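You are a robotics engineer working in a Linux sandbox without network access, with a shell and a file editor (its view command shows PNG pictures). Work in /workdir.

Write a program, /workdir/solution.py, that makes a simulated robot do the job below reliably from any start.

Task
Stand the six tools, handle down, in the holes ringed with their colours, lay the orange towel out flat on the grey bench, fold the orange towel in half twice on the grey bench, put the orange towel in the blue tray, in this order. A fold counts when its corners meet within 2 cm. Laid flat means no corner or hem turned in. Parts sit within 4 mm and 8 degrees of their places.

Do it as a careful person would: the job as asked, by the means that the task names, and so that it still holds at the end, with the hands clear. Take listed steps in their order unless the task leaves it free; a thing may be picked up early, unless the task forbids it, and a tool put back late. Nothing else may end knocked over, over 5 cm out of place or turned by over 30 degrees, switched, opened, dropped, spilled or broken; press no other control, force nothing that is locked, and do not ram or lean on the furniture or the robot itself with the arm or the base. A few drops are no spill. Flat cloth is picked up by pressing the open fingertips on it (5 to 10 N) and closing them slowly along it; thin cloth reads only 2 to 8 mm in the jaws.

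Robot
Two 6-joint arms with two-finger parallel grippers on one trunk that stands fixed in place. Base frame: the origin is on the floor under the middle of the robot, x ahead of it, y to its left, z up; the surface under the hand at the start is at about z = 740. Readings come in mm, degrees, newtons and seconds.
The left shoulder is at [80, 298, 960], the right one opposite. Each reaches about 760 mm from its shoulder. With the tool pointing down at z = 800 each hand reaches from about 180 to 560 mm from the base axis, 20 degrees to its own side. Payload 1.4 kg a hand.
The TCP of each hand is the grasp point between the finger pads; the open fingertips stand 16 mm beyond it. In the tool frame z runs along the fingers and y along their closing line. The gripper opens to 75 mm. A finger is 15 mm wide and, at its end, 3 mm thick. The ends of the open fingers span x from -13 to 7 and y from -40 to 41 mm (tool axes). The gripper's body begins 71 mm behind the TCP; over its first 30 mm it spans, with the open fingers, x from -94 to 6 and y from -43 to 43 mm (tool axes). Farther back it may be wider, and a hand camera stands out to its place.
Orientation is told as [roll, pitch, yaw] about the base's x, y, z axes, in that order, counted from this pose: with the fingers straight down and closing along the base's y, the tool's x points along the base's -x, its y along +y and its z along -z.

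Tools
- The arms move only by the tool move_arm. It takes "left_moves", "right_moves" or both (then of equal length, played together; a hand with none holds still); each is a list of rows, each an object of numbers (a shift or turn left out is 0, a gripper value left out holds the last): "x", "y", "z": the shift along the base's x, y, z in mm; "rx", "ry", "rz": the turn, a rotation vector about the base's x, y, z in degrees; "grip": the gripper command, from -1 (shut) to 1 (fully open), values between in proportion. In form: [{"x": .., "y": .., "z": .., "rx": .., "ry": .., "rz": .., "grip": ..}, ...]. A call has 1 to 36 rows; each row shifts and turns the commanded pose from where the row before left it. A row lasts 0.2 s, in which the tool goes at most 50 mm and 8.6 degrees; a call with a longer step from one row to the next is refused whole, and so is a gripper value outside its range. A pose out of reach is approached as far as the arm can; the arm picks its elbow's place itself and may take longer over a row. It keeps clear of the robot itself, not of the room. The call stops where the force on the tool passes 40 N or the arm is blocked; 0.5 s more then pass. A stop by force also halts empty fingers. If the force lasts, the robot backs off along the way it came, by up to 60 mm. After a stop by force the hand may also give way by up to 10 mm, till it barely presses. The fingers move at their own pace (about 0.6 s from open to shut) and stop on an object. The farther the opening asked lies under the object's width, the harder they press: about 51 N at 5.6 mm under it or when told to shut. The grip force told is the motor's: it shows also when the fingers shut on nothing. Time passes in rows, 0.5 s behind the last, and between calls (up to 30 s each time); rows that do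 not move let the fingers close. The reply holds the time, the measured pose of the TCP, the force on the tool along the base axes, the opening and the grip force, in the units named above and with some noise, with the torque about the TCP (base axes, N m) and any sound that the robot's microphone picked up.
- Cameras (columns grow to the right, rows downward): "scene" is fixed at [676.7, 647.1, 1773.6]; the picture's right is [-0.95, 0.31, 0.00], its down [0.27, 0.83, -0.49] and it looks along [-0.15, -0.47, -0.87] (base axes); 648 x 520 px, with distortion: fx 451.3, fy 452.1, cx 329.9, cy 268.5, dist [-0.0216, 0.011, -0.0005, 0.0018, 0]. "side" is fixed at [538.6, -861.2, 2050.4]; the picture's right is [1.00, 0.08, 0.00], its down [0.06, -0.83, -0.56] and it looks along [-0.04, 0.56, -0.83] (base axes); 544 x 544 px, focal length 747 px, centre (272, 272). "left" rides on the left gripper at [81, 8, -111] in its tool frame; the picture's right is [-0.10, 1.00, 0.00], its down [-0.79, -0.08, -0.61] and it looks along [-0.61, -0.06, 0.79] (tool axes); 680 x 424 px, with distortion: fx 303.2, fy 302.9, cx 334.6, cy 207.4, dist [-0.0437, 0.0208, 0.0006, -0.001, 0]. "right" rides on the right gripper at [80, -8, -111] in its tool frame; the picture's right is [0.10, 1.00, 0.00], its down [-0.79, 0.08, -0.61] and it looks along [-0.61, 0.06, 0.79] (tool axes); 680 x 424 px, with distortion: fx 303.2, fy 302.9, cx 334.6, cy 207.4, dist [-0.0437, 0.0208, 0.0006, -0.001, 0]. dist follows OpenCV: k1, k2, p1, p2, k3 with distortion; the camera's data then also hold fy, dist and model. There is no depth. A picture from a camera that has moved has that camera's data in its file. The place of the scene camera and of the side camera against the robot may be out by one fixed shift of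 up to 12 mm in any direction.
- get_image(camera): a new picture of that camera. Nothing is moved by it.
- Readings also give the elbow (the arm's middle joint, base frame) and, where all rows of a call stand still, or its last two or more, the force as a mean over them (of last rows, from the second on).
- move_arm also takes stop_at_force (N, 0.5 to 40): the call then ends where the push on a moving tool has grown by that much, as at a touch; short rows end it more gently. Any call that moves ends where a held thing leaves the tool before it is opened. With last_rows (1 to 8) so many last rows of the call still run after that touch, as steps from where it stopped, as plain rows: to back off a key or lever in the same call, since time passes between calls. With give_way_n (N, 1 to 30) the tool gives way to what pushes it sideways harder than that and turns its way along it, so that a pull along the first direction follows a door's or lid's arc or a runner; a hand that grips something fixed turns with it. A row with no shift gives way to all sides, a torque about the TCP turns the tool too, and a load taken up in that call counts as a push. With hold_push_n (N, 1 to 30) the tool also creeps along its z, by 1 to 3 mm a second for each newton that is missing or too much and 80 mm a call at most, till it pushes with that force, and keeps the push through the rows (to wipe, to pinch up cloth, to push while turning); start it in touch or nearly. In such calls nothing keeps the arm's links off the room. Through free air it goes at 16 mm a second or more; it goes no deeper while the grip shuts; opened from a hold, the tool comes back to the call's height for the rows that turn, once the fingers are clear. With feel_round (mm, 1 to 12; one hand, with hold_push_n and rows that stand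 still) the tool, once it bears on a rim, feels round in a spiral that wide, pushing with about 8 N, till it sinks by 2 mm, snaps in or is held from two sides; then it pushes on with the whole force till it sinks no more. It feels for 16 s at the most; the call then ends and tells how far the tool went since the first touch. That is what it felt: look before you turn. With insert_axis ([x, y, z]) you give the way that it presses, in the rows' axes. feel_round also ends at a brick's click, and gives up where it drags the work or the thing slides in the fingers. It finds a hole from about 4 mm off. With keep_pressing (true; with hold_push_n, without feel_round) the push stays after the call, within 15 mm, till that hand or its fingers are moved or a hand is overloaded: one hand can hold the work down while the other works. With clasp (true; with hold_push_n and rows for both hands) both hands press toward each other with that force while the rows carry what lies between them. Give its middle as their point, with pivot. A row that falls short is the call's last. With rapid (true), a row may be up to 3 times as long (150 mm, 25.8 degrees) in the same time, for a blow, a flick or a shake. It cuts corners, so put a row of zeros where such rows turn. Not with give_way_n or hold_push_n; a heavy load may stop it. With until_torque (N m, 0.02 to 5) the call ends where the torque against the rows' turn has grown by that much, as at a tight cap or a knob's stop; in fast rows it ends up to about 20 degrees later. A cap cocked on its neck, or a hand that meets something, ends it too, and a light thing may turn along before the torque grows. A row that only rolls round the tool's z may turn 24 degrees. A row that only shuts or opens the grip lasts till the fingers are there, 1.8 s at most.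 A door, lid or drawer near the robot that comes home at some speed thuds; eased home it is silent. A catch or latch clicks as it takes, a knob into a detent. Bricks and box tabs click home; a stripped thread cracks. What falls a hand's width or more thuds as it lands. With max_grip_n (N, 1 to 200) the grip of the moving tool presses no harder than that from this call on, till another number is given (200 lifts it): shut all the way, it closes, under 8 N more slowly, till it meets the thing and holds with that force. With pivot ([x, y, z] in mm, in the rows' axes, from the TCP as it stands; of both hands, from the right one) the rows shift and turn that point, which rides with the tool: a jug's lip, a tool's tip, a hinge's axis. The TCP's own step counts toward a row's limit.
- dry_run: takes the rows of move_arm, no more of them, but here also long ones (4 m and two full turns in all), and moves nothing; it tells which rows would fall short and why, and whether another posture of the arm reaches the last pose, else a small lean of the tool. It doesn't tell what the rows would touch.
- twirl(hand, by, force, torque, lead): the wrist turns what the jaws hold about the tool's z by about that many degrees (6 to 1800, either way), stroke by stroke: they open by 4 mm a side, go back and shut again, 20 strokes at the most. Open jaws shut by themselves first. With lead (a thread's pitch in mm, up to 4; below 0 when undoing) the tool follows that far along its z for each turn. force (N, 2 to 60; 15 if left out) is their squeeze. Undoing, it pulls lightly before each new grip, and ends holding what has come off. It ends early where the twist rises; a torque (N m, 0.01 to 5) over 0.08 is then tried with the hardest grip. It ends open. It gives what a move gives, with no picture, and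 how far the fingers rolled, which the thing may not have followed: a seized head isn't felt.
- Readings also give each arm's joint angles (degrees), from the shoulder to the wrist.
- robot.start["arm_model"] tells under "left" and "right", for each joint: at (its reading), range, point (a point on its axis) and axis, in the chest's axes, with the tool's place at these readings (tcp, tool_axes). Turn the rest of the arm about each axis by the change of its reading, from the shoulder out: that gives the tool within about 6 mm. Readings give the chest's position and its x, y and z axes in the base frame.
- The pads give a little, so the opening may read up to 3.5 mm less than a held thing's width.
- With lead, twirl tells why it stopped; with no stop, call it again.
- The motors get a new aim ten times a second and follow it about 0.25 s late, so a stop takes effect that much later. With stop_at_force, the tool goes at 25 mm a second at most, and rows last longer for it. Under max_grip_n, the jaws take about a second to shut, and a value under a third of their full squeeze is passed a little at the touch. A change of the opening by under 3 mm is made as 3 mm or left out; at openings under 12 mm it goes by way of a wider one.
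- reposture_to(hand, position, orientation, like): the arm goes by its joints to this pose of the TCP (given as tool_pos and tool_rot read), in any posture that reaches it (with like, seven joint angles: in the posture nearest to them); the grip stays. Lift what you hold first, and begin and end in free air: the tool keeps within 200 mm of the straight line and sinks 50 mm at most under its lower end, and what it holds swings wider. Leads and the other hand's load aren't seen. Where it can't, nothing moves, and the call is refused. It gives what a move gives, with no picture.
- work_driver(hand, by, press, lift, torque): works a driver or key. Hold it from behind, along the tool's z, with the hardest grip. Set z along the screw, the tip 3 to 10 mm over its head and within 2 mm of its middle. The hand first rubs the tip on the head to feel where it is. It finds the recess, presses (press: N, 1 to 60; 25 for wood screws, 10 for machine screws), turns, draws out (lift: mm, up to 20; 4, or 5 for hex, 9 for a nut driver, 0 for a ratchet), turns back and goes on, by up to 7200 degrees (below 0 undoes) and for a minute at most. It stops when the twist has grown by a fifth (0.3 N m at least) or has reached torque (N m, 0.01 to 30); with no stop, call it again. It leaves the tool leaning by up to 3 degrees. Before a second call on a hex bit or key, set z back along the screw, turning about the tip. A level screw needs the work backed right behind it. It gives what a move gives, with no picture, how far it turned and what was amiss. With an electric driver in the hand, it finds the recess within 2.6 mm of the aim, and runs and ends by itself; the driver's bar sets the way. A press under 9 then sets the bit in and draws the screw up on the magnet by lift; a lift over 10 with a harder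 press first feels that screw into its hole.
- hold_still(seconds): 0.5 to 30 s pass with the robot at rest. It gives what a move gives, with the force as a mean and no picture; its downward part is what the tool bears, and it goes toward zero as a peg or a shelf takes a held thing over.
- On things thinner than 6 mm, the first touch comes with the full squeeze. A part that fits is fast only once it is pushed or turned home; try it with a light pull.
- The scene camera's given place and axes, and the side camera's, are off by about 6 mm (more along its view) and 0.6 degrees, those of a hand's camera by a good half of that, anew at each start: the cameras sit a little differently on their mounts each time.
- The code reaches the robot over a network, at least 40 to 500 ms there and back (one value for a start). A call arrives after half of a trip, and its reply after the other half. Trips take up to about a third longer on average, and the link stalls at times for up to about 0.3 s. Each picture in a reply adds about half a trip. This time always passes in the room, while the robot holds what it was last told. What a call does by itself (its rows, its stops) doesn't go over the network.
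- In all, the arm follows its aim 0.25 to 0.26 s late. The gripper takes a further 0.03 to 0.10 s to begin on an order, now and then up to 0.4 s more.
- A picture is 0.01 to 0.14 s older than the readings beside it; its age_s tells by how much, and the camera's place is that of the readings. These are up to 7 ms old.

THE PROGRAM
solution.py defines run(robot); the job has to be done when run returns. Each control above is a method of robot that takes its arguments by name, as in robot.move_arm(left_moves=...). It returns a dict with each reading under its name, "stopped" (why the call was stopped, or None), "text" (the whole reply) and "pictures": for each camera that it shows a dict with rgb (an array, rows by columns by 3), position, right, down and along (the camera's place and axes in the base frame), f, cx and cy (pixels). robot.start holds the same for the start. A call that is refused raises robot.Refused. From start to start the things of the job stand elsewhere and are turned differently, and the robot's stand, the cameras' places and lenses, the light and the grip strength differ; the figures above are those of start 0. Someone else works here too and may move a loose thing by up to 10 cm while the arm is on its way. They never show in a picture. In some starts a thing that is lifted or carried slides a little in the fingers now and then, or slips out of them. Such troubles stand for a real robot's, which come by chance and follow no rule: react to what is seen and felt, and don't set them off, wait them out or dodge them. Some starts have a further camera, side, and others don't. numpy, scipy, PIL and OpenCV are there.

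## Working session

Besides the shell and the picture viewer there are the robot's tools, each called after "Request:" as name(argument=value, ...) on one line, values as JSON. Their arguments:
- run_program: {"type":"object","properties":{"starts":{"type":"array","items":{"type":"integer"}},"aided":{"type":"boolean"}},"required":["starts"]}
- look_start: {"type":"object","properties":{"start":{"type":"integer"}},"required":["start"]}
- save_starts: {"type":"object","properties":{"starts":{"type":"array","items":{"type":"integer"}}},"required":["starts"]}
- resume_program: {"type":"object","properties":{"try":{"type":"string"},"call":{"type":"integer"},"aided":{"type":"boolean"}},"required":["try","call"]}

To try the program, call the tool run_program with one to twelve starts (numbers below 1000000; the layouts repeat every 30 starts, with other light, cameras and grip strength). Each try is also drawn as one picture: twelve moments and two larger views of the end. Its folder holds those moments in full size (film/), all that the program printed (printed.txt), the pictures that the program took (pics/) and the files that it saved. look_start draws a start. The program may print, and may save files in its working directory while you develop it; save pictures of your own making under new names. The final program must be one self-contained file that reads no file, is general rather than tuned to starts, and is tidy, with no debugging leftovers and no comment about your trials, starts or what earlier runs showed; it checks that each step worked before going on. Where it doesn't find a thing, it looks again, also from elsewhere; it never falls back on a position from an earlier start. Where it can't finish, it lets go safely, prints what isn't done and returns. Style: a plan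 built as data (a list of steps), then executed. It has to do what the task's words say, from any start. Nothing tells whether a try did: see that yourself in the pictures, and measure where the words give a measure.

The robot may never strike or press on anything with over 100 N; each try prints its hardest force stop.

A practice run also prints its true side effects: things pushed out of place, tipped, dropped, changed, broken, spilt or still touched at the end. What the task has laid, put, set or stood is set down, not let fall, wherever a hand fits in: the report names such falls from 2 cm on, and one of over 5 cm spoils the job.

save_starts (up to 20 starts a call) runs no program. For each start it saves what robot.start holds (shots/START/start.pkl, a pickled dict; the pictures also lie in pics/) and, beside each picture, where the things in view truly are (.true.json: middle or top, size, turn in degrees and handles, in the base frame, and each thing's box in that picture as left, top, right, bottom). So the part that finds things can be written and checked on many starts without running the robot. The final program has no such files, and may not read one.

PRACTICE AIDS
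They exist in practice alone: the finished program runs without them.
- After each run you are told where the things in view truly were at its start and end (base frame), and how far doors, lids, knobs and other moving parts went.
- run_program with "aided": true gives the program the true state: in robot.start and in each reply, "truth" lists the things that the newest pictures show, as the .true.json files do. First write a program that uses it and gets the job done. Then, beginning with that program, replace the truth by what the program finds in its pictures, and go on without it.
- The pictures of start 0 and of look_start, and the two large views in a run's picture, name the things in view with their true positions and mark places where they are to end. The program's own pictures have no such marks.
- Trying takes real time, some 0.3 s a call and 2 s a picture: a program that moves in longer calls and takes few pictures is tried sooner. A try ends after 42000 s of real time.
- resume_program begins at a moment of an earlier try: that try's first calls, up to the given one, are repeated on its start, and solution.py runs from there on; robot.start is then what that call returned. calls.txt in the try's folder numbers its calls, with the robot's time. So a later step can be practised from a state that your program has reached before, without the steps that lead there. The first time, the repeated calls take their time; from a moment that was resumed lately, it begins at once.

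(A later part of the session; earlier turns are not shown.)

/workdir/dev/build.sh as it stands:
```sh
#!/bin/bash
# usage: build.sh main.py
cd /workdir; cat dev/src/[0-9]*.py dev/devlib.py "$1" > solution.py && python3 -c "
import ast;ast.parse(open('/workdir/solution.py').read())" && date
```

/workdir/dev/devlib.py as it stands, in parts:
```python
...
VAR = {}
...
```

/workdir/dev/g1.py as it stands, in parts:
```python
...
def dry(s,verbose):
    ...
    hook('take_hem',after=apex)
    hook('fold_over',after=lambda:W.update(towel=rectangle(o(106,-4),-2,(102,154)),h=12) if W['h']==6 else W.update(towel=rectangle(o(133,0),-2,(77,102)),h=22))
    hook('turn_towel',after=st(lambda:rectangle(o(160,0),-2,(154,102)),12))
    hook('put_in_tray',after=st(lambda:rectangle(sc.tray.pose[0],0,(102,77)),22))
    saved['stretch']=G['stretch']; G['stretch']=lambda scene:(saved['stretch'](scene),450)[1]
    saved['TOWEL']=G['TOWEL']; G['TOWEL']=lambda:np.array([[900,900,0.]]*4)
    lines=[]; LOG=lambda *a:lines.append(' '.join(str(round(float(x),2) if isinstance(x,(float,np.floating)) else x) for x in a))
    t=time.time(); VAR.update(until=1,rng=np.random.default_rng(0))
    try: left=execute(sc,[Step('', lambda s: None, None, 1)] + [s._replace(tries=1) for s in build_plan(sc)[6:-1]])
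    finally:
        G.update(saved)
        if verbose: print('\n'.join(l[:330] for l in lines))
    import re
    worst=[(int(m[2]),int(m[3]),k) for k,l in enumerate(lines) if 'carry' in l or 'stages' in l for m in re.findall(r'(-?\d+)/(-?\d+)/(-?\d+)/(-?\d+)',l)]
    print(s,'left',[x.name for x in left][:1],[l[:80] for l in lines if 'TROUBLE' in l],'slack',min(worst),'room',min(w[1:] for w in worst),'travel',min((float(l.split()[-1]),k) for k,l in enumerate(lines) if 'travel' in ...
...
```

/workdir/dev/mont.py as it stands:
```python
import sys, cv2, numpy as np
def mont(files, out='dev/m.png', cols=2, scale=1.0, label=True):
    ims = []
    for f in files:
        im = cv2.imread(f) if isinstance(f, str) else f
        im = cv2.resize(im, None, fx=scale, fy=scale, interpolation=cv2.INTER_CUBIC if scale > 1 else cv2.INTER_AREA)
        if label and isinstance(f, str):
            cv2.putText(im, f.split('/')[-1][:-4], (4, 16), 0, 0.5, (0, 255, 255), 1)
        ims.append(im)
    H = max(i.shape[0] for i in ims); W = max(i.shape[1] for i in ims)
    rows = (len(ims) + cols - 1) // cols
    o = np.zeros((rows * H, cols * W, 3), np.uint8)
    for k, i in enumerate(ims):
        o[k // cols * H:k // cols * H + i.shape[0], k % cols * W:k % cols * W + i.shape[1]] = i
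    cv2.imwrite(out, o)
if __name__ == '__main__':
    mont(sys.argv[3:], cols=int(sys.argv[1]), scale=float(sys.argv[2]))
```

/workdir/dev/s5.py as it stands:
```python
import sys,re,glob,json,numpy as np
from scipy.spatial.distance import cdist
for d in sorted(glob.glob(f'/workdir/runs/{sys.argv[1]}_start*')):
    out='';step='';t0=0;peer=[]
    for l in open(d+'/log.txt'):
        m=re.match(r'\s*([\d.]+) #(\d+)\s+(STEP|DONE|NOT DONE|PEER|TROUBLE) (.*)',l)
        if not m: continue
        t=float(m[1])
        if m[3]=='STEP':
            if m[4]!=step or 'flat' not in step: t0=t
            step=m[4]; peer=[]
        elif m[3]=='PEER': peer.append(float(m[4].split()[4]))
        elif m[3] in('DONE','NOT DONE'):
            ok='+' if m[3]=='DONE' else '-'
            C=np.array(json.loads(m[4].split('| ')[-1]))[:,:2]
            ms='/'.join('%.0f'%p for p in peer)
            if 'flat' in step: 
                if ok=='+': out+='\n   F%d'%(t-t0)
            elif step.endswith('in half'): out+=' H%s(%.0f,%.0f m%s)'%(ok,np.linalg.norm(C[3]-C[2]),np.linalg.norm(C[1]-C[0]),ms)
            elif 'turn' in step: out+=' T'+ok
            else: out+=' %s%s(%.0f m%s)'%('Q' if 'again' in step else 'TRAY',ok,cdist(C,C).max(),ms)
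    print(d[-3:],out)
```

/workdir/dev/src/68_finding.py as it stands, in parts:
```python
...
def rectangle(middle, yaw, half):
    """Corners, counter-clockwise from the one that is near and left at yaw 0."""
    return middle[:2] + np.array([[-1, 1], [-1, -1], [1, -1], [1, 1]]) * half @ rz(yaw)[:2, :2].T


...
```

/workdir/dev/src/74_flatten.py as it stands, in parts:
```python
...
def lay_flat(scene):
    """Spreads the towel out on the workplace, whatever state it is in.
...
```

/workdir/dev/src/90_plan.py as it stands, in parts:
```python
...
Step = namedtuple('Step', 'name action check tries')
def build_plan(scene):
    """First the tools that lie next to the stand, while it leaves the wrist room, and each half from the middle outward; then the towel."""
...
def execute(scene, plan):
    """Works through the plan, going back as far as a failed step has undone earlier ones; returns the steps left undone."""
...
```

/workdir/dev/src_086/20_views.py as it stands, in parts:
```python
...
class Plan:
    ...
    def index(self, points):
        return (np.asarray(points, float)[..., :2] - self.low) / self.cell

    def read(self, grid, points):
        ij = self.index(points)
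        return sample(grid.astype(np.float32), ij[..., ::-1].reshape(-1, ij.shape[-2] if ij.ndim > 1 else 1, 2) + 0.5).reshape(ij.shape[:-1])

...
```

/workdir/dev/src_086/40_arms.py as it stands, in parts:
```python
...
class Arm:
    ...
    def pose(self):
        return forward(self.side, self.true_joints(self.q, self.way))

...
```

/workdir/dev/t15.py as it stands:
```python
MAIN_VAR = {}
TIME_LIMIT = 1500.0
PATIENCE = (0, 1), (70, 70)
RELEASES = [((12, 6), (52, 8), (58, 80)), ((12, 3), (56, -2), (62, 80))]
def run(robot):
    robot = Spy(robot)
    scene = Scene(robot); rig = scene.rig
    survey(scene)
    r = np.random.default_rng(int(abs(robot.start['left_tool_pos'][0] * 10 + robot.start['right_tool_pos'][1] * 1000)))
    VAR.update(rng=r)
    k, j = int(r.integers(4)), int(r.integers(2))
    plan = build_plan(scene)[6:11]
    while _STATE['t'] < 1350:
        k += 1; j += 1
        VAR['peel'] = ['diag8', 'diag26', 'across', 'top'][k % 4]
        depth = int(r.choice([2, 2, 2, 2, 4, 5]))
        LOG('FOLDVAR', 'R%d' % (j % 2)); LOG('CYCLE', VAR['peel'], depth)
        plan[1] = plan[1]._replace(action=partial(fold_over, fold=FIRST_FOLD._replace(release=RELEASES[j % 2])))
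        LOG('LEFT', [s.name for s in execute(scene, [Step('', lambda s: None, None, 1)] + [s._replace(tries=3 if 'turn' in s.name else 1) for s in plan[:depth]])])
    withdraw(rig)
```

```bash
cd /workdir/dev; python3 - <<'EOF'
s=open('g1.py').read()
a=s.index("    try: left=execute(")
b=s.index("    finally:")
s=s[:a]+'''    try:
        left=execute(sc,[Step('', lambda s: None, None, 1)] + [s._replace(tries=1) for s in build_plan(sc)[6:8]])
        for kind in ('diag8','across'):
            VAR['peel']=kind
            W.update(towel=rectangle(o(106,-4),-2,(102,154)),h=12); sc.open_side=-45
            lay_flat(sc)
            W.update(towel=rectangle(o(133,0),-2,(77,102)),h=22); sc.open_side=-45
            lay_flat(sc)
        W.update(towel=rectangle(sc.tray.pose[0],0,(102,77)),h=22); sc.open_side=-135
        lay_flat(sc)
'''+s[b:]
open('g2.py','w').write(s)
EOF
cat env.py | head -30; (timeout 550 python3 g2.py 1 3 > /tmp/g2_3.txt 2>&1 &); timeout 550 python3 g2.py 1 8 > /tmp/g2_8.txt 2>&1; grep -n "PEEL\|LIFTED\|TROUBLE\|Error\|Traceback\|left \[" /tmp/g2_8.txt | cut -c1-200 | head -70; tail -5 /tmp/g2_8.txt | cut -c1-300
```

```text
import glob, sys
sys.path.insert(0, '/workdir/dev')
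for _f in sorted(glob.glob('/workdir/dev/src/[0-9]*.py')) + ['/workdir/dev/devlib.py']:
    exec(compile(open(_f).read(), _f, 'exec'))
ALIAS()
from mont import mont
def LOG(*a): print(*[round(float(x), 2) if isinstance(x, (float, np.floating)) else x for x in a])
def SAVE(name, image): pass
def DUMP(name, thing): pass
def load(f): return pickle.load(open(f, 'rb'))
import json
def picture_of(f):
    p = json.load(open(f[:-4] + '.json')); p['rgb'] = cv2.imread(f)[..., ::-1].copy(); return p
class Replay:
    "gives the pictures of a run in their order"
    def __init__(self, run):
        self.start = load('/workdir/shots/%s/start.pkl' % run.split('start')[1])
        self.files = [f for f in sorted(glob.glob('/workdir/runs/%s/pics/*.png' % run)) if not os.path.basename(f).startswith('000')]
    def get_image(self, camera):
        f = self.files.pop(0); assert camera in os.path.basename(f), (f, camera)
        return {'pictures': {camera: picture_of(f)}}
def survey_views(run, n=14):
    r = Replay(run); rig = Rig(r); views = []
    while len(views) < n:
        name = os.path.basename(r.files[0])[:-4].split('_')[-1]
        if name == 'right' and len(views) > 4 and views[-1].name == 'left': break
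        views.append(rig.look(name))
    return rig, views
class Fake:
    "a robot that goes exactly where it is told"
31:  tip left [532. -42. 740.] -141.31 0.8 seen [540. -38. 740.] -143.75 0.07 | [] None
49:  tip left [486. -86. 740.] 168.94 0.11 seen [486. -84. 740.] 171.97 0.02 | [] None
72:  tip left [282.  36. 740.] -41.27 0.04 seen [282.  36. 740.] -43.14 0.06 | [] None
111:  sight left [[-0.0, 0.0], [0.0, 1.0], [-0.0, 1.0], [-1.0, 1.0]] [312. 272.  32. 224.] 1.0
136:   peer left [458.8  55.6 753. ] [-0. -0. -1.] 583.02 0.0 -136.98 29.38 70.05
148:   peer left [458.8  55.6 753. ] [-0. -0. -1.] 223.02 0.0 -136.98 29.38 70.05
150:  PEEL diag8 2 left [456.1  53.1] 43.02 -5 -46.98 | [] None
153:  PEEL diag8 2 right [ 444.9 -249.3] -46.98 -5 43.02 | [] None
157:  PEELED 0 left 7.0 7.06 4 right 7.0 7.36 4 | [] None
159:  LIFTED left [423.   22.6 792.1] 4 right [ 414.  -216.3  792.4] 4 | [] None
179:  tip left [282.  36. 740.] -41.27 0.04 seen [282.  36. 740.] -43.14 0.06 | [] None
221:  PEEL diag8 4 right [ 449.1 -191.8] -45 -7 45.0 | [] None
225:  PEELED 0 right 17.0 17.3 4 | [] None
227:  LIFTED right [ 417.  -160.   802.3] 4 | [] None
238:  tip left [532. -40. 740.] -138.33 0.8 seen [554. -52. 740.] -155.7 0.16 | [] None
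256:  tip left [486. -86. 740.] 168.94 0.11 seen [486. -84. 740.] 171.97 0.02 | [] None
279:  tip left [282.  36. 740.] -41.27 0.04 seen [282.  36. 740.] -43.14 0.06 | [] None
319:   peer left [458.8  55.6 753. ] [-0. -0. -1.] 223.02 0.0 -136.98 29.38 70.05
321:  PEEL across 2 left [456.1  53.1] 43.02 -7 -91.98 | [] None
324:  PEEL across 2 right [ 444.9 -249.3] -46.98 -7 88.02 | [] None
328:  PEELED 0 left 5.0 5.11 4 right 5.0 5.42 4 | [] None
330:  LIFTED left [393.9  31.4 790.1] 4 right [ 384.3 -223.1  790.4] 4 | [] None
350:  tip left [282.  36. 740.] -41.27 0.04 seen [282.  36. 740.] -43.14 0.06 | [] None
392:  PEEL across 4 right [ 449.1 -191.8] -45 -7 90.0 | [] None
396:  PEELED 0 right 17.0 17.35 4 | [] None
398:  LIFTED right [ 387.6 -167.8  802.4] 4 | [] None
409:  tip left [532. -40. 740.] -138.33 0.8 seen [554. -52. 740.] -155.7 0.16 | [] None
427:  tip left [486. -86. 740.] 168.94 0.11 seen [486. -84. 740.] 171.97 0.02 | [] None
450:  tip left [282.  36. 740.] -41.27 0.04 seen [282.  36. 740.] -43.14 0.06 | [] None
492:  PEEL across 4 right [ 382.9 -494.3] -135 -3 0.0 | [] None
496:  PEELED 0 right 25.0 25.34 4 | [] None
498:  LIFTED right [ 406.8 -433.1  810.3] 4 | [] None
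509:  tip left [532. -40. 740.] -138.33 0.8 seen [554. -52. 740.] -155.7 0.16 | [] None
527:  tip left [486. -86. 740.] 168.94 0.11 seen [486. -84. 740.] 171.97 0.02 | [] None
550:  tip left [282.  36. 740.] -41.27 0.04 seen [282.  36. 740.] -43.14 0.06 | [] None
583:8 left [] [] slack (6, 51, 52) room (13, 57) travel (6.19, 324) 142
   travel 70 0 17.41 35.41
   tray rs [ 479.  -420.8] 0.03 [256.  72. 152. 344.] 1.0
workplace [245.6 -90.5] 86.49 -177.99 moved [   0.3 -112.6    4.1] None
  slab [[240, 53], [250, -243], [657, -227], [646, 67]] [408. 297. 407. 295.] 1.0 lack [1.2 1.2 1.6 1.7] creased 0.0 | [] None
8 left [] [] slack (6, 51, 52) room (13, 57) travel (6.19, 324) 142
```

```bash
cd /workdir; tail -6 /tmp/g2_3.txt | grep "left \[" | cut -c1-200; cp -r dev/src dev/src_087; dev/build.sh dev/t15.py
```

```text
3 left [] [] slack (7, 39, 34) room (9, 50) travel (-6.37, 93) 141
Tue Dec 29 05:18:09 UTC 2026
```

Request:
run_program(starts=[240,241,242,243,245,246,247,248,249,251,254,255], aided=true)

```text
start 240: the program ran to its end; ended at 1561 s after 667 calls; force stops 0; side effects: towel tray was pushed out of place; picture: runs/087_start240/film.png
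truly, at the start (base frame, mm): tool stand middle [621.0, 271.0, 772.0], turned -84.0 degrees; red mop brush middle [337.0, 241.0, 770.0], turned 6.0 degrees; blue ball stylus middle [379.0, 248.0, 770.0], turned 6.0 degrees; yellow sponge stick middle [422.0, 252.0, 770.0], turned 6.0 degrees; green rubber shaper middle [465.0, 260.0, 770.0], turned 6.0 degrees; purple liner brush middle [508.0, 261.0, 770.0], turned 6.0 degrees; black hole punch middle [550.0, 266.0, 770.0], turned 6.0 degrees; orange towel middle [507.0, 21.0, 763.0], its own corners [[436.0, 70.0, 743.0], [503.0, -39.0, 745.0], [629.0, -75.0, 748.0], [480.0, 72.0, 772.0]], 28% lying open; grey bench top [530.0, 15.0, 740.0], turned -90.0 degrees; blue tray top [510.0, -268.0, 744.0], turned -87.0 degrees; tool board middle [486.0, 256.0, 754.0], turned -84.0 degrees; blue tray middle [510.0, -268.0, 755.0], turned -87.0 degrees
truly, at the end (base frame, mm): tool stand middle [621.0, 271.0, 772.0], turned -84.0 degrees; red mop brush middle [337.0, 242.0, 770.0], turned 6.0 degrees; blue ball stylus middle [379.0, 248.0, 770.0], turned 6.0 degrees; yellow sponge stick middle [422.0, 252.0, 770.0], turned 6.0 degrees; green rubber shaper middle [465.0, 260.0, 770.0], turned 6.0 degrees; purple liner brush middle [508.0, 261.0, 770.0], turned 6.0 degrees; black hole punch middle [550.0, 266.0, 770.0], turned 6.0 degrees; orange towel middle [435.0, -51.0, 752.0], its own corners [[491.0, -152.0, 743.0], [514.0, -138.0, 771.0], [511.0, -145.0, 751.0], [508.0, -142.0, 746.0]], 26% lying open; grey bench top [530.0, 15.0, 740.0], turned -90.0 degrees; blue tray top [511.0, -375.0, 744.0], turned -89.0 degrees; blue tray middle [511.0, -375.0, 755.0], turned -89.0 degrees; tool board middle [486.0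, 256.0, 754.0], turned -84.0 degrees

start 241: the program ran to its end; ended at 1719 s after 686 calls; force stops 0; side effects: towel tray was pushed out of place; picture: runs/087_start241/film.png
truly, at the start (base frame, mm): tool stand middle [625.0, 211.0, 772.0], turned -99.0 degrees; red mop brush middle [343.0, 256.0, 770.0], turned -9.0 degrees; blue ball stylus middle [386.0, 251.0, 770.0], turned -9.0 degrees; yellow sponge stick middle [428.0, 244.0, 770.0], turned -9.0 degrees; green rubber shaper middle [471.0, 241.0, 770.0], turned -9.0 degrees; purple liner brush middle [513.0, 231.0, 770.0], turned -9.0 degrees; black hole punch middle [556.0, 224.0, 770.0], turned -9.0 degrees; orange towel middle [509.0, -27.0, 762.0], its own corners [[435.0, 19.0, 743.0], [503.0, -89.0, 745.0], [628.0, -125.0, 747.0], [494.0, 34.0, 764.0]], 30% lying open; grey bench top [530.0, -35.0, 740.0], turned -90.0 degrees; blue tray top [501.0, -352.0, 744.0], turned -89.0 degrees; tool board middle [491.0, 231.0, 754.0], turned -99.0 degrees
truly, at the end (base frame, mm): tool stand middle [625.0, 211.0, 772.0], turned -99.0 degrees; red mop brush middle [343.0, 256.0, 770.0], turned -9.0 degrees; blue ball stylus middle [386.0, 251.0, 770.0], turned -9.0 degrees; yellow sponge stick middle [428.0, 244.0, 770.0], turned -9.0 degrees; green rubber shaper middle [471.0, 241.0, 770.0], turned -9.0 degrees; purple liner brush middle [514.0, 231.0, 770.0], turned -9.0 degrees; black hole punch middle [557.0, 223.0, 770.0], turned -7.0 degrees; orange towel middle [503.0, -91.0, 765.0], its own corners [[524.0, -194.0, 743.0], [583.0, -57.0, 743.0], [371.0, -90.0, 743.0], [484.0, -89.0, 827.0]], 24% lying open; grey bench top [530.0, -35.0, 740.0], turned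 -90.0 degrees; blue tray top [502.0, -408.0, 744.0], turned -89.0 degrees; blue tray middle [502.0, -408.0, 755.0], turned -89.0 degrees; tool board middle [491.0, 231.0, 754.0], turned -99.0 degrees
Taking the towel up again: the towel is not in the right hand.
Taking the towel up again: the left hand cannot get at the towel.
Taking the towel up again: the left hand cannot get at the towel.
Could not lay the towel flat: it does not come to lie flat.

start 242: the program ran to its end; ended at 1422 s after 707 calls; force stops 0; side effects: none; picture: runs/087_start242/film.png
truly, at the start (base frame, mm): tool stand middle [532.0, 247.0, 772.0], turned -93.0 degrees; red mop brush middle [247.0, 266.0, 770.0], turned -3.0 degrees; blue ball stylus middle [290.0, 266.0, 770.0], turned -3.0 degrees; yellow sponge stick middle [333.0, 262.0, 770.0], turned -3.0 degrees; green rubber shaper middle [376.0, 263.0, 770.0], turned -3.0 degrees; purple liner brush middle [419.0, 257.0, 770.0], turned -3.0 degrees; black hole punch middle [462.0, 254.0, 770.0], turned -3.0 degrees; orange towel middle [509.0, -77.0, 762.0], its own corners [[435.0, -31.0, 743.0], [503.0, -139.0, 745.0], [628.0, -175.0, 747.0], [494.0, -16.0, 764.0]], 30% lying open; grey bench top [530.0, -85.0, 740.0], turned -90.0 degrees; blue tray top [507.0, -406.0, 744.0], turned -92.0 degrees; tool board middle [396.0, 255.0, 754.0], turned -93.0 degrees
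truly, at the end (base frame, mm): tool stand middle [532.0, 247.0, 772.0], turned -93.0 degrees; red mop brush middle [247.0, 266.0, 770.0], turned -3.0 degrees; blue ball stylus middle [290.0, 266.0, 770.0], turned -3.0 degrees; yellow sponge stick middle [333.0, 262.0, 770.0], turned -3.0 degrees; green rubber shaper middle [376.0, 263.0, 770.0], turned -3.0 degrees; purple liner brush middle [419.0, 257.0, 770.0], turned -3.0 degrees; black hole punch middle [462.0, 254.0, 770.0], turned -3.0 degrees; orange towel middle [505.0, -410.0, 758.0], its own corners [[408.0, -479.0, 760.0], [410.0, -480.0, 755.0], [409.0, -477.0, 747.0], [406.0, -470.0, 765.0]], 26% lying open; grey bench top [530.0, -85.0, 740.0], turned -90.0 degrees; blue tray top [507.0, -406.0, 744.0], turned -92.0 degrees; tool board middle [396.0, 255.0, 754.0], turned -93.0 degrees; blue tray middle [507.0, -406.0, 755.0], turned -92.0 degrees
Taking the towel up again: the towel is not in the right hand.
Taking the towel up again: the left hand cannot get at the towel.
Taking the towel up again: the towel is not in the right hand.

start 243: the program ran to its end; ended at 1437 s after 726 calls; force stops 0; side effects: none; picture: runs/087_start243/film.png
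truly, at the start (base frame, mm): tool stand middle [526.0, 233.0, 772.0], turned -98.0 degrees; red mop brush middle [244.0, 274.0, 770.0], turned -8.0 degrees; blue ball stylus middle [287.0, 270.0, 770.0], turned -8.0 degrees; yellow sponge stick middle [329.0, 263.0, 770.0], turned -8.0 degrees; green rubber shaper middle [372.0, 261.0, 770.0], turned -8.0 degrees; purple liner brush middle [414.0, 251.0, 770.0], turned -8.0 degrees; black hole punch middle [457.0, 245.0, 770.0], turned -8.0 degrees; orange towel middle [459.0, -77.0, 762.0], its own corners [[385.0, -31.0, 743.0], [453.0, -139.0, 745.0], [578.0, -175.0, 747.0], [444.0, -16.0, 764.0]], 30% lying open; grey bench top [480.0, -85.0, 740.0], turned -90.0 degrees; blue tray top [564.0, -375.0, 744.0], turned -92.0 degrees; tool board middle [392.0, 251.0, 754.0], turned -98.0 degrees
truly, at the end (base frame, mm): tool stand middle [526.0, 233.0, 772.0], turned -98.0 degrees; red mop brush middle [244.0, 274.0, 770.0], turned -8.0 degrees; blue ball stylus middle [287.0, 270.0, 770.0], turned -8.0 degrees; yellow sponge stick middle [329.0, 263.0, 770.0], turned -8.0 degrees; green rubber shaper middle [372.0, 261.0, 770.0], turned -8.0 degrees; purple liner brush middle [415.0, 251.0, 770.0], turned -7.0 degrees; black hole punch middle [457.0, 245.0, 770.0], turned -8.0 degrees; orange towel middle [392.0, -58.0, 746.0], its own corners [[493.0, 87.0, 746.0], [484.0, -197.0, 749.0], [484.0, -215.0, 743.0], [500.0, 82.0, 743.0]], 53% lying open; grey bench top [480.0, -85.0, 740.0], turned -90.0 degrees; blue tray top [564.0, -375.0, 744.0], turned -92.0 degrees; tool board middle [392.0, 251.0, 754.0], turned -98.0 degrees; blue tray middle [564.0, -375.0, 755.0], turned -92.0 degrees

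start 245: the program ran to its end; ended at 1554 s after 673 calls; force stops 0; side effects: towel tray was pushed out of place; picture: runs/087_start245/film.png
truly, at the start (base frame, mm): tool stand middle [501.0, 239.0, 772.0], turned -93.0 degrees; red mop brush middle [216.0, 254.0, 770.0], turned -3.0 degrees; blue ball stylus middle [259.0, 254.0, 770.0], turned -3.0 degrees; yellow sponge stick middle [302.0, 251.0, 770.0], turned -3.0 degrees; green rubber shaper middle [345.0, 253.0, 770.0], turned -3.0 degrees; purple liner brush middle [388.0, 247.0, 770.0], turned -3.0 degrees; black hole punch middle [431.0, 245.0, 770.0], turned -3.0 degrees; orange towel middle [457.0, 22.0, 763.0], its own corners [[386.0, 70.0, 743.0], [453.0, -39.0, 745.0], [579.0, -75.0, 747.0], [462.0, 134.0, 806.0]], 28% lying open; grey bench top [480.0, 15.0, 740.0], turned -90.0 degrees; blue tray top [373.0, -318.0, 744.0], turned -95.0 degrees; tool board middle [365.0, 245.0, 754.0], turned -93.0 degrees; blue tray middle [373.0, -318.0, 755.0], turned -95.0 degrees
truly, at the end (base frame, mm): tool stand middle [501.0, 239.0, 772.0], turned -93.0 degrees; red mop brush middle [216.0, 254.0, 770.0], turned -3.0 degrees; blue ball stylus middle [259.0, 254.0, 770.0], turned -3.0 degrees; yellow sponge stick middle [298.0, 253.0, 770.0], turned 15.0 degrees; green rubber shaper middle [345.0, 253.0, 770.0], turned -3.0 degrees; purple liner brush middle [388.0, 212.0, 767.0], turned 35.0 degrees; black hole punch middle [431.0, 245.0, 770.0], turned -3.0 degrees; orange towel middle [399.0, -49.0, 753.0], its own corners [[453.0, -156.0, 748.0], [427.0, -156.0, 759.0], [440.0, -156.0, 769.0], [446.0, -150.0, 743.0]], 27% lying open; grey bench top [480.0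, 15.0, 740.0], turned -90.0 degrees; blue tray top [400.0, -382.0, 744.0], turned -90.0 degrees; blue tray middle [400.0, -382.0, 755.0], turned -90.0 degrees; tool board middle [365.0, 246.0, 754.0], turned -93.0 degrees
Taking the towel up again: the left hand cannot get at the towel.

start 246: the program ran to its end; ended at 1563 s after 706 calls; force stops 0; side effects: none; picture: runs/087_start246/film.png
truly, at the start (base frame, mm): tool stand middle [601.0, 297.0, 772.0], turned -96.0 degrees; red mop brush middle [318.0, 330.0, 770.0], turned -6.0 degrees; blue ball stylus middle [361.0, 327.0, 770.0], turned -6.0 degrees; yellow sponge stick middle [403.0, 322.0, 770.0], turned -6.0 degrees; green rubber shaper middle [447.0, 320.0, 770.0], turned -6.0 degrees; purple liner brush middle [489.0, 312.0, 770.0], turned -6.0 degrees; black hole punch middle [532.0, 307.0, 770.0], turned -6.0 degrees; orange towel middle [459.0, 23.0, 762.0], its own corners [[385.0, 69.0, 743.0], [453.0, -39.0, 745.0], [578.0, -75.0, 747.0], [444.0, 84.0, 764.0]], 30% lying open; grey bench top [480.0, 15.0, 740.0], turned -90.0 degrees; blue tray top [511.0, -317.0, 744.0], turned -91.0 degrees; tool board middle [466.0, 312.0, 754.0], turned -96.0 degrees
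truly, at the end (base frame, mm): tool stand middle [601.0, 297.0, 772.0], turned -96.0 degrees; red mop brush middle [318.0, 330.0, 770.0], turned -6.0 degrees; blue ball stylus middle [361.0, 327.0, 770.0], turned -6.0 degrees; yellow sponge stick middle [403.0, 322.0, 770.0], turned -6.0 degrees; green rubber shaper middle [447.0, 320.0, 770.0], turned -6.0 degrees; purple liner brush middle [489.0, 312.0, 770.0], turned -6.0 degrees; black hole punch middle [532.0, 307.0, 770.0], turned -5.0 degrees; orange towel middle [497.0, 10.0, 767.0], its own corners [[478.0, 113.0, 754.0], [425.0, -58.0, 761.0], [460.0, -17.0, 781.0], [529.0, -20.0, 742.0]], 19% lying open; blue tray top [511.0, -317.0, 744.0], turned -91.0 degrees; tool board middle [466.0, 312.0, 754.0], turned -96.0 degrees; blue tray middle [511.0, -317.0, 755.0], turned -91.0 degrees
Taking the towel up again: the towel is not in the left hand.
Taking the towel up again: the towel does not hang out.
Could not lay the towel flat: it does not come to lie flat.

start 247: the program ran to its end; ended at 1511 s after 763 calls; force stops 0; side effects: towel tray was pushed out of place; picture: runs/087_start247/film.png
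truly, at the start (base frame, mm): tool stand middle [581.0, 291.0, 772.0], turned -82.0 degrees; red mop brush middle [298.0, 252.0, 770.0], turned 8.0 degrees; blue ball stylus middle [340.0, 260.0, 770.0], turned 8.0 degrees; yellow sponge stick middle [383.0, 266.0, 770.0], turned 8.0 degrees; green rubber shaper middle [425.0, 275.0, 770.0], turned 8.0 degrees; purple liner brush middle [468.0, 278.0, 770.0], turned 8.0 degrees; black hole punch middle [511.0, 283.0, 770.0], turned 8.0 degrees; orange towel middle [459.0, -27.0, 762.0], its own corners [[385.0, 19.0, 743.0], [453.0, -89.0, 745.0], [578.0, -125.0, 747.0], [444.0, 34.0, 764.0]], 30% lying open; grey bench top [480.0, -35.0, 740.0], turned -90.0 degrees; blue tray top [352.0, -332.0, 744.0], turned -99.0 degrees; tool board middle [446.0, 272.0, 754.0], turned -82.0 degrees; blue tray middle [352.0, -332.0, 755.0], turned -99.0 degrees
truly, at the end (base frame, mm): tool stand middle [581.0, 291.0, 772.0], turned -82.0 degrees; red mop brush middle [298.0, 252.0, 770.0], turned 8.0 degrees; blue ball stylus middle [340.0, 260.0, 770.0], turned 8.0 degrees; yellow sponge stick middle [383.0, 266.0, 770.0], turned 8.0 degrees; green rubber shaper middle [425.0, 275.0, 770.0], turned 8.0 degrees; purple liner brush middle [468.0, 278.0, 770.0], turned 8.0 degrees; black hole punch middle [511.0, 283.0, 770.0], turned 8.0 degrees; orange towel middle [480.0, -78.0, 747.0], its own corners [[592.0, 82.0, 754.0], [596.0, -203.0, 759.0], [292.0, -224.0, 743.0], [303.0, 72.0, 749.0]], 76% lying open; grey bench top [480.0, -35.0, 740.0], turned -90.0 degrees; blue tray top [400.0, -374.0, 744.0], turned -91.0 degrees; blue tray middle [400.0, -374.0, 755.0], turned -91.0 degrees; tool board middle [446.0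, 272.0, 754.0], turned -82.0 degrees
Could not lay the towel flat: it does not come to lie flat.

start 248: the program ran to its end; ended at 1410 s after 690 calls; force stops 0; side effects: towel tray was pushed out of place; picture: runs/087_start248/film.png
truly, at the start (base frame, mm): tool stand middle [562.0, 202.0, 772.0], turned -110.0 degrees; red mop brush middle [295.0, 302.0, 770.0], turned -20.0 degrees; blue ball stylus middle [336.0, 289.0, 770.0], turned -20.0 degrees; yellow sponge stick middle [376.0, 273.0, 770.0], turned -20.0 degrees; green rubber shaper middle [418.0, 262.0, 770.0], turned -20.0 degrees; purple liner brush middle [457.0, 244.0, 770.0], turned -20.0 degrees; black hole punch middle [497.0, 228.0, 770.0], turned -20.0 degrees; orange towel middle [508.0, -28.0, 762.0], its own corners [[435.0, 20.0, 743.0], [503.0, -89.0, 745.0], [628.0, -124.0, 747.0], [490.0, 29.0, 764.0]], 29% lying open; grey bench top [530.0, -35.0, 740.0], turned -90.0 degrees; blue tray top [479.0, -308.0, 744.0], turned -94.0 degrees; tool board middle [435.0, 248.0, 754.0], turned -110.0 degrees; blue tray middle [479.0, -308.0, 755.0], turned -94.0 degrees
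truly, at the end (base frame, mm): tool stand middle [562.0, 202.0, 772.0], turned -110.0 degrees; red mop brush middle [295.0, 302.0, 770.0], turned -20.0 degrees; blue ball stylus middle [336.0, 289.0, 770.0], turned -20.0 degrees; yellow sponge stick middle [376.0, 273.0, 770.0], turned -20.0 degrees; green rubber shaper middle [418.0, 262.0, 770.0], turned -20.0 degrees; purple liner brush middle [457.0, 244.0, 770.0], turned -20.0 degrees; black hole punch middle [497.0, 228.0, 770.0], turned -20.0 degrees; orange towel middle [394.0, -82.0, 746.0], its own corners [[489.0, 67.0, 751.0], [484.0, -222.0, 749.0], [495.0, -229.0, 743.0], [487.0, 66.0, 743.0]], 51% lying open; grey bench top [530.0, -35.0, 740.0], turned -90.0 degrees; blue tray top [481.0, -414.0, 744.0], turned -90.0 degrees; blue tray middle [481.0, -414.0, 755.0], turned -90.0 degrees; tool board middle [435.0, 248.0, 754.0], turned -110.0 degrees

start 249: the program ran to its end; ended at 1440 s after 666 calls; force stops 0; side effects: towel tray was pushed out of place; picture: runs/087_start249/film.png
truly, at the start (base frame, mm): tool stand middle [630.0, 307.0, 772.0], turned -70.0 degrees; red mop brush middle [361.0, 211.0, 770.0], turned 20.0 degrees; blue ball stylus middle [401.0, 228.0, 770.0], turned 20.0 degrees; yellow sponge stick middle [442.0, 241.0, 770.0], turned 20.0 degrees; green rubber shaper middle [481.0, 260.0, 770.0], turned 20.0 degrees; purple liner brush middle [522.0, 271.0, 770.0], turned 20.0 degrees; black hole punch middle [563.0, 285.0, 770.0], turned 20.0 degrees; orange towel middle [509.0, -27.0, 762.0], its own corners [[435.0, 19.0, 743.0], [503.0, -89.0, 745.0], [628.0, -125.0, 747.0], [494.0, 34.0, 764.0]], 30% lying open; grey bench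 top [530.0, -35.0, 740.0], turned -90.0 degrees; blue tray top [441.0, -336.0, 744.0], turned -79.0 degrees; blue tray middle [441.0, -336.0, 755.0], turned -79.0 degrees; tool board middle [502.0, 260.0, 754.0], turned -70.0 degrees
truly, at the end (base frame, mm): tool stand middle [630.0, 308.0, 772.0], turned -70.0 degrees; red mop brush middle [361.0, 214.0, 770.0], turned 19.0 degrees; blue ball stylus middle [401.0, 230.0, 770.0], turned 20.0 degrees; yellow sponge stick middle [441.0, 243.0, 770.0], turned 19.0 degrees; green rubber shaper middle [481.0, 261.0, 770.0], turned 20.0 degrees; purple liner brush middle [522.0, 272.0, 770.0], turned 20.0 degrees; black hole punch middle [563.0, 286.0, 770.0], turned 20.0 degrees; orange towel middle [463.0, -396.0, 756.0], its own corners [[356.0, -454.0, 766.0], [361.0, -455.0, 750.0], [368.0, -465.0, 749.0], [369.0, -469.0, 754.0]], 26% lying open; grey bench top [530.0, -35.0, 740.0], turned -90.0 degrees; blue tray top [444.0, -402.0, 744.0], turned -89.0 degrees; blue tray middle [444.0, -402.0, 755.0], turned -89.0 degrees; tool board middle [502.0, 262.0, 754.0], turned -70.0 degrees
Taking the towel up again: the towel is not in the right hand.
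Taking the towel up again: the towel is not in view.
Could not look at the bench: an arm does not get through.

start 251: the program ran to its end; ended at 1569 s after 713 calls; force stops 0; side effects: towel tray was pushed out of place; picture: runs/087_start251/film.png
truly, at the start (base frame, mm): tool stand middle [588.0, 245.0, 772.0], turned -97.0 degrees; red mop brush middle [306.0, 283.0, 770.0], turned -7.0 degrees; blue ball stylus middle [348.0, 280.0, 770.0], turned -7.0 degrees; yellow sponge stick middle [391.0, 273.0, 770.0], turned -7.0 degrees; green rubber shaper middle [434.0, 271.0, 770.0], turned -7.0 degrees; purple liner brush middle [476.0, 262.0, 770.0], turned -7.0 degrees; black hole punch middle [519.0, 256.0, 770.0], turned -7.0 degrees; orange towel middle [506.0, 22.0, 763.0], its own corners [[436.0, 70.0, 743.0], [503.0, -39.0, 745.0], [629.0, -74.0, 747.0], [479.0, 71.0, 773.0]], 28% lying open; grey bench top [530.0, 15.0, 740.0], turned -90.0 degrees; blue tray top [579.0, -314.0, 744.0], turned -85.0 degrees; tool board middle [454.0, 262.0, 754.0], turned -97.0 degrees
truly, at the end (base frame, mm): tool stand middle [588.0, 245.0, 772.0], turned -97.0 degrees; red mop brush middle [306.0, 283.0, 770.0], turned -7.0 degrees; blue ball stylus middle [348.0, 280.0, 770.0], turned -7.0 degrees; yellow sponge stick middle [391.0, 273.0, 770.0], turned -7.0 degrees; green rubber shaper middle [434.0, 271.0, 770.0], turned -7.0 degrees; purple liner brush middle [476.0, 262.0, 770.0], turned -7.0 degrees; black hole punch middle [519.0, 256.0, 770.0], turned -7.0 degrees; orange towel middle [407.0, -34.0, 746.0], its own corners [[507.0, -171.0, 753.0], [496.0, 114.0, 765.0], [509.0, 101.0, 743.0], [497.0, -191.0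, 750.0]], 53% lying open; grey bench top [530.0, 15.0, 740.0], turned -90.0 degrees; blue tray top [577.0, -376.0, 744.0], turned -91.0 degrees; tool board middle [454.0, 262.0, 754.0], turned -97.0 degrees; blue tray middle [577.0, -376.0, 755.0], turned -91.0 degrees
Taking the towel up again: the towel is not in the left hand.
Taking the towel up again: the left hand cannot get at the towel.

start 254: the program ran to its end; ended at 1528 s after 720 calls; force stops 0; side effects: towel tray was pushed out of place; picture: runs/087_start254/film.png
truly, at the start (base frame, mm): tool stand middle [541.0, 279.0, 772.0], turned -89.0 degrees; red mop brush middle [255.0, 274.0, 770.0], turned 1.0 degrees; blue ball stylus middle [298.0, 277.0, 770.0], turned 1.0 degrees; yellow sponge stick middle [341.0, 277.0, 770.0], turned 1.0 degrees; green rubber shaper middle [384.0, 282.0, 770.0], turned 1.0 degrees; purple liner brush middle [427.0, 279.0, 770.0], turned 1.0 degrees; black hole punch middle [470.0, 280.0, 770.0], turned 1.0 degrees; orange towel middle [409.0, -77.0, 762.0], its own corners [[335.0, -31.0, 743.0], [403.0, -139.0, 745.0], [528.0, -175.0, 747.0], [394.0, -16.0, 764.0]], 30% lying open; grey bench top [430.0, -85.0, 740.0], turned -90.0 degrees; blue tray top [301.0, -385.0, 744.0], turned -100.0 degrees; tool board middle [405.0, 276.0, 754.0], turned -89.0 degrees; blue tray middle [301.0, -385.0, 755.0], turned -100.0 degrees
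truly, at the end (base frame, mm): tool stand middle [541.0, 279.0, 772.0], turned -89.0 degrees; red mop brush middle [255.0, 274.0, 770.0], turned 1.0 degrees; blue ball stylus middle [298.0, 277.0, 770.0], turned 1.0 degrees; yellow sponge stick middle [343.0, 277.0, 771.0], turned 5.0 degrees; green rubber shaper middle [384.0, 282.0, 770.0], turned 1.0 degrees; purple liner brush middle [427.0, 279.0, 770.0], turned 1.0 degrees; black hole punch middle [470.0, 280.0, 770.0], turned 1.0 degrees; orange towel middle [461.0, -47.0, 743.0], its own corners [[277.0, 122.0, 746.0], [265.0, -163.0, 756.0], [650.0, -216.0, 743.0], [680.0, 77.0, 743.0]], 99% lying open; grey bench top [430.0, -85.0, 740.0], turned -90.0 degrees; blue tray top [402.0, -388.0, 744.0], turned -100.0 degrees; blue tray middle [402.0, -388.0, 755.0], turned -100.0 degrees; tool board middle [405.0, 276.0, 754.0], turned -89.0 degrees
Taking the towel up again: the towel is not in the right hand.
Taking the towel up again: the towel is not in the left hand.
Could not lay the towel flat: it does not come to lie flat.

start 255: the program ran to its end; ended at 1581 s after 767 calls; force stops 1, the hardest at 40 N; side effects: none; picture: runs/087_start255/film.png
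truly, at the start (base frame, mm): tool stand middle [537.0, 307.0, 772.0], turned -87.0 degrees; red mop brush middle [252.0, 295.0, 770.0], turned 3.0 degrees; blue ball stylus middle [295.0, 299.0, 770.0], turned 3.0 degrees; yellow sponge stick middle [338.0, 300.0, 770.0], turned 3.0 degrees; green rubber shaper middle [381.0, 306.0, 770.0], turned 3.0 degrees; purple liner brush middle [424.0, 304.0, 770.0], turned 3.0 degrees; black hole punch middle [467.0, 306.0, 770.0], turned 3.0 degrees; orange towel middle [509.0, -27.0, 762.0], its own corners [[435.0, 19.0, 743.0], [503.0, -89.0, 745.0], [628.0, -125.0, 747.0], [494.0, 34.0, 764.0]], 30% lying open; grey bench top [530.0, -35.0, 740.0], turned -90.0 degrees; blue tray top [591.0, -343.0, 744.0], turned -87.0 degrees; tool board middle [402.0, 300.0, 754.0], turned -87.0 degrees
truly, at the end (base frame, mm): tool stand middle [537.0, 307.0, 772.0], turned -87.0 degrees; red mop brush middle [252.0, 295.0, 770.0], turned 3.0 degrees; blue ball stylus middle [295.0, 299.0, 770.0], turned 3.0 degrees; yellow sponge stick middle [338.0, 300.0, 770.0], turned 3.0 degrees; green rubber shaper middle [381.0, 306.0, 770.0], turned 3.0 degrees; purple liner brush middle [424.0, 304.0, 770.0], turned 3.0 degrees; black hole punch middle [467.0, 306.0, 770.0], turned 3.0 degrees; orange towel middle [487.0, -13.0, 746.0], its own corners [[308.0, 141.0, 747.0], [300.0, -155.0, 744.0], [615.0, -162.0, 749.0], [608.0, 126.0, 743.0]], 76% lying open; grey bench top [530.0, -35.0, 740.0], turned -90.0 degrees; blue tray top [591.0, -343.0, 744.0], turned -87.0 degrees; tool board middle [402.0, 300.0, 754.0], turned -87.0 degrees; blue tray middle [591.0, -343.0, 755.0], turned -87.0 degrees
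Could not lay the towel flat: it does not come to lie flat.
```

```bash
cd /workdir; cat > dev/x1.py <<'EOF'
import sys,re,glob,numpy as np,json
num=lambda s:[float(x) for x in re.findall(r'-?\d+\.?\d*',s)]
rows=[]
for run in sys.argv[1:]:
  for d in sorted(glob.glob(f'/workdir/runs/{run}_start*')):
    cur=None
    for l in open(d+'/log.txt'):
        m=re.match(r'\s*([\d.]+) #(\d+)\s+(\S+)(.*)',l)
        if not m: continue
        t,n,key,rest=m.groups(); t=float(t)
        if key=='PEEL':
            w=rest.split()
            if cur is None or cur.get('closed'): cur=dict(s=d[-3:],t=t,kind=w[0],layers=w[1],tries={},after=[],n=n); rows.append(cur)
            cur['tries'][w[2]]=[]
        elif key=='PEELED':
            w=rest.split('|')[0].split()[1:]
            for k in range(0,len(w),4): cur['tries'][w[k]].append('%.0f>%.0f:%.1f'%tuple(map(float,w[k+1:k+4])))
        elif key=='LIFTED':
            c=np.array(json.loads(rest.split('|')[1].split()[0])); cur['z']=(c[:,2]-740).tolist(); cur['closed']=True; cur['tl']=t
        elif cur and not cur.get('done'):
            if key=='TROUBLE': cur['after'].append('!'+rest.split('|')[0].strip()[:18]); cur['closed']=True
            if key in('AWAY','TOWARD'): cur['after'].append(key[0]+rest.split()[-1])
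            if key=='SMOOTH': cur['after'].append('s')
            if key=='trail': cur['after'].append('tr')
            if key=='flaps': cur['after'].append('fl')
            if key=='DONE' and 'flat' in rest: cur['done']=t-cur['t']
for r in sorted(rows,key=lambda r:(r['layers'],r['kind'])):
    print(r['s'],int(r['t']),r['kind'],r['layers'],' | '.join(k[0]+' '+' '.join(v) for k,v in r['tries'].items()),'z',r.get('z'),' '.join(r['after'])[:70],'=> %d'%r.get('done',-1))
EOF
python3 dev/x1.py 087; python3 dev/s5.py 087 | cut -c1-200
```

```text
240 924 across 2 l 7>10:3.9 | r 7>6:4.2 z [75, 46, 3, 3] A0.76 T0.95 T0.9 A0.71 A0.7 T0.96 => 403
243 1156 across 2 l 7>13:6.7 10>9:12.2 13>10:12.8 16>14:5.1 | r 5>5:3.8 z [3, 3, 56, 57] A0.76 T0.97 s s s => 213
245 872 across 2 l 9>13:4.2 | r 9>8:4.3 z [57, 52, 62, 3] A0.26 tr tr fl fl fl A0.44 tr fl fl A0.75 T0.97 s => 514
247 373 across 2 l 9>9:4.0 | r 9>6:4.0 z [46, 52, 3, 3] A0.75 A0.8 T0.94 => 176
248 389 across 2 l 5>8:7.1 8>8:13.3 11>8:15.0 14>8:15.3 17>14:6.1 | r 5>7:4.1 z [53, 52, 7, 3] A0.63 T0.78 T0.94 s => 272
249 1040 across 2 l 9>9:8.3 12>8:9.0 15>12:3.0 | r 5>6:3.9 z [54, 34, 3, 4] A0.7 T0.97 s => 167
251 391 across 2 l 9>10:6.8 12>11:4.3 | r 9>6:4.0 z [51, 61, 5, 4] A0.71 T0.93 s s => 174
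240 674 diag26 2 l 9>9:3.6 | r 7>6:3.1 z [3, 3, 52, 48] A0.72 T0.95 s s => 168
243 973 diag26 2 l 9>9:3.8 | r 5>4:4.2 z [46, 46, 11, 3] A0.75 T0.99 => 111
245 651 diag26 2 l 5>9:4.1 | r 5>5:4.2 z [3, 45, 48, 53] A0.73 T0.96 s => 144
246 521 diag26 2 l 7>7:4.3 | r 5>4:4.0 z [3, 3, 49, 56] A0.79 T0.86 s => 135
254 1195 diag26 2 l 9>8:4.3 | r 9>4:3.7 z [56, 43, 3, 49] A0.24 tr fl fl fl A0.75 A0.79 T0.97 !it does not come t => -1
255 1324 diag26 2 l 9>8:4.2 | r 5>6:4.5 z [52, 47, 3, 45] A0.23 !the right hand can tr tr fl fl A0.75 !it does not come t => -1
240 450 diag8 2 l 5>9:4.4 | r 7>5:5.5 z [53, 49, 5, 3] A0.76 T0.94 s => 144
242 1084 diag8 2 l 5>8:4.2 | r 9>6:2.8 z [3, 15, 51, 61] A0.78 T0.98 s s => 143
245 452 diag8 2 l 7>9:3.6 | r 9>7:4.2 z [71, 45, 7, 3] A0.79 T0.99 => 121
251 1336 diag8 2 l 7>8:3.6 | r 5>4:3.6 z [3, 14, 45, 69] A0.74 T0.92 s s => 162
254 927 diag8 2 l 9>10:3.1 | r 9>5:4.3 z [59, 44, 3, 3] A0.78 A0.8 T0.9 s => 197
255 1055 diag8 2 l 9>7:4.5 | r 7>8:3.1 z [47, 53, 3, 3] A0.78 A0.78 T0.87 s => 202
243 337 top 2 l 5>6:7.0 8>8:4.5 | r 5>7:4.8 z [31, 28, 3, 23] A0.68 T0.97 s => 139
246 1205 top 2 l 7>10:1.7 | r 5>10:0.0 2>7:0.3 -1>7:0.7 -4>5:4.3 z None !the towel is not i tr !missed tr tr tr !the towel does not !it does n => -1
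247 614 top 2 l 5>8:4.6 | r 9>8:0.0 6>8:0.0 3>3:5.0 z [44, 28, 3, 3] A0.74 T0.99 s => 140
248 736 top 2 l 7>10:3.7 | r 5>6:0.3 2>4:0.0 -1>2:3.7 z [3, 3, 29, 35] A0.68 T0.95 s => 161
251 637 top 2 l 9>13:0.0 6>10:1.4 | r 7>5:0.0 4>8:0.0 1>5:0.0 -2>4:3.6 z None !the towel is not i !missed !missed !the towel is not i tr tr fl fl fl => 621
246 823 across 4 r 21>18:4.0 z [8, 22, 63, 3] tr fl fl fl A0.6 T0.93 T0.93 s => 308
241 1242 diag26 4 r 17>11:0.0 14>8:0.0 11>4:0.0 8>3:3.8 z [9, 50, 61, 7] tr !the left hand cann tr tr tr tr fl fl fl !the left hand cann !it do => -1
241 538 diag8 4 r 19>17:0.0 16>11:0.0 13>7:0.0 10>5:0.0 7>4:0.0 z None !the towel is not i tr tr tr tr fl fl A0.72 T0.96 s => 523
243 682 diag8 4 r 21>23:1.9 z [7, 76, 12, 7] tr fl A0.75 T0.93 s s => 219
247 904 diag8 4 r 21>18:3.6 z [3, 71, 12, 8] tr fl A0.74 T0.97 => 186
248 1060 diag8 4 r 19>15:3.7 z [9, 16, 58, 3] tr fl fl fl A0.74 T0.94 s s s => 279
242 464 top 4 r 21>22:1.4 z None !the towel is not i tr !the left hand cann tr tr fl A0.81 !the towel i => 554
254 456 top 4 r 17>19:0.0 14>16:0.0 11>14:0.0 8>13:1.6 z None !the towel is not i tr !missed !missed !the towel is not i tr tr fl A0 => 398
240 
   F316 H+(11,3 m15/6)
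   F160 H+(24,17 m23/6)
   F183 H+(17,9 m21/6)
   F418 H+(22,18 m24/28) T- T- T+ Q+(27 m31)
241 
   F304 H+(21,8 m20/10) T+ Q-(37 m)
   F541 H+(10,7 m12/4) T+ Q-(34 m)
242 
   F210 H+(26,14 m29/7) T+ Q+(19 m18) TRAY+(16 m17)
   F566 H+(14,5 m14/5)
   F155 H+(19,17 m19/27) T+ Q+(17 m19) TRAY+(11 m17)
243 
   F219 H+(16,9 m21/6)
   F152 H+(21,9 m25/9) T+ Q+(19 m15) TRAY+(20 m7)
   F232 H+(12,6 m14/5)
   F124 H+(16,6 m18/3)
   F70 H+(18,9 m20/12)
245 
   F322 H+(19,10 m21/13)
   F137 H+(14,5 m15/8)
   F159 H+(16,10 m22/5)
   F529 H+(42,9 m21/5) T+ Q+(26 m15)
246 
   F391 H+(23,8 m24/14)
   F149 H+(24,4 m25/6) T+ Q+(38 m34)
   F322 H+(26,18 m28/24)
247 
   F260 H+(16,9 m15/6)
   F189 H+(16,7 m22/5)
   F152 H+(21,5 m21/8) T+ Q+(23 m26)
   F199 H+(22,12 m18/15) T+ Q+(24 m26) TRAY+(22 m18)
248 
   F262 H+(24,14 m24/10)
   F286 H+(21,17 m22/22)
   F175 H+(20,13 m22/19) T+ Q+(26 m27)
   F293 H+(13,2 m10/5)
249 
   F285 H+(20,13 m22/5) T+ Q+(14 m16) TRAY+(12 m12)
   F432 H-(26,32 m)
   F181 H+(22,8 m22/15) T+ Q+(20 m22) TRAY+(20 m21)
251 
   F262 H+(11,9 m13/8)
   F188 H+(20,13 m21/17)
   F635 H+(22,12 m22/5)
   F177 H+(22,18 m25/28)
254 
   F251 H+(20,13 m25/6) T+ Q+(20 m23)
   F412 H+(19,13 m21/16)
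   F210 H+(16,12 m18/14)
255 
   F301 H+(22,13 m22/7) T+ Q+(12 m15) TRAY+(15 m11)
   F439 H+(22,9 m29/19)
   F214 H+(14,11 m15/17)
```

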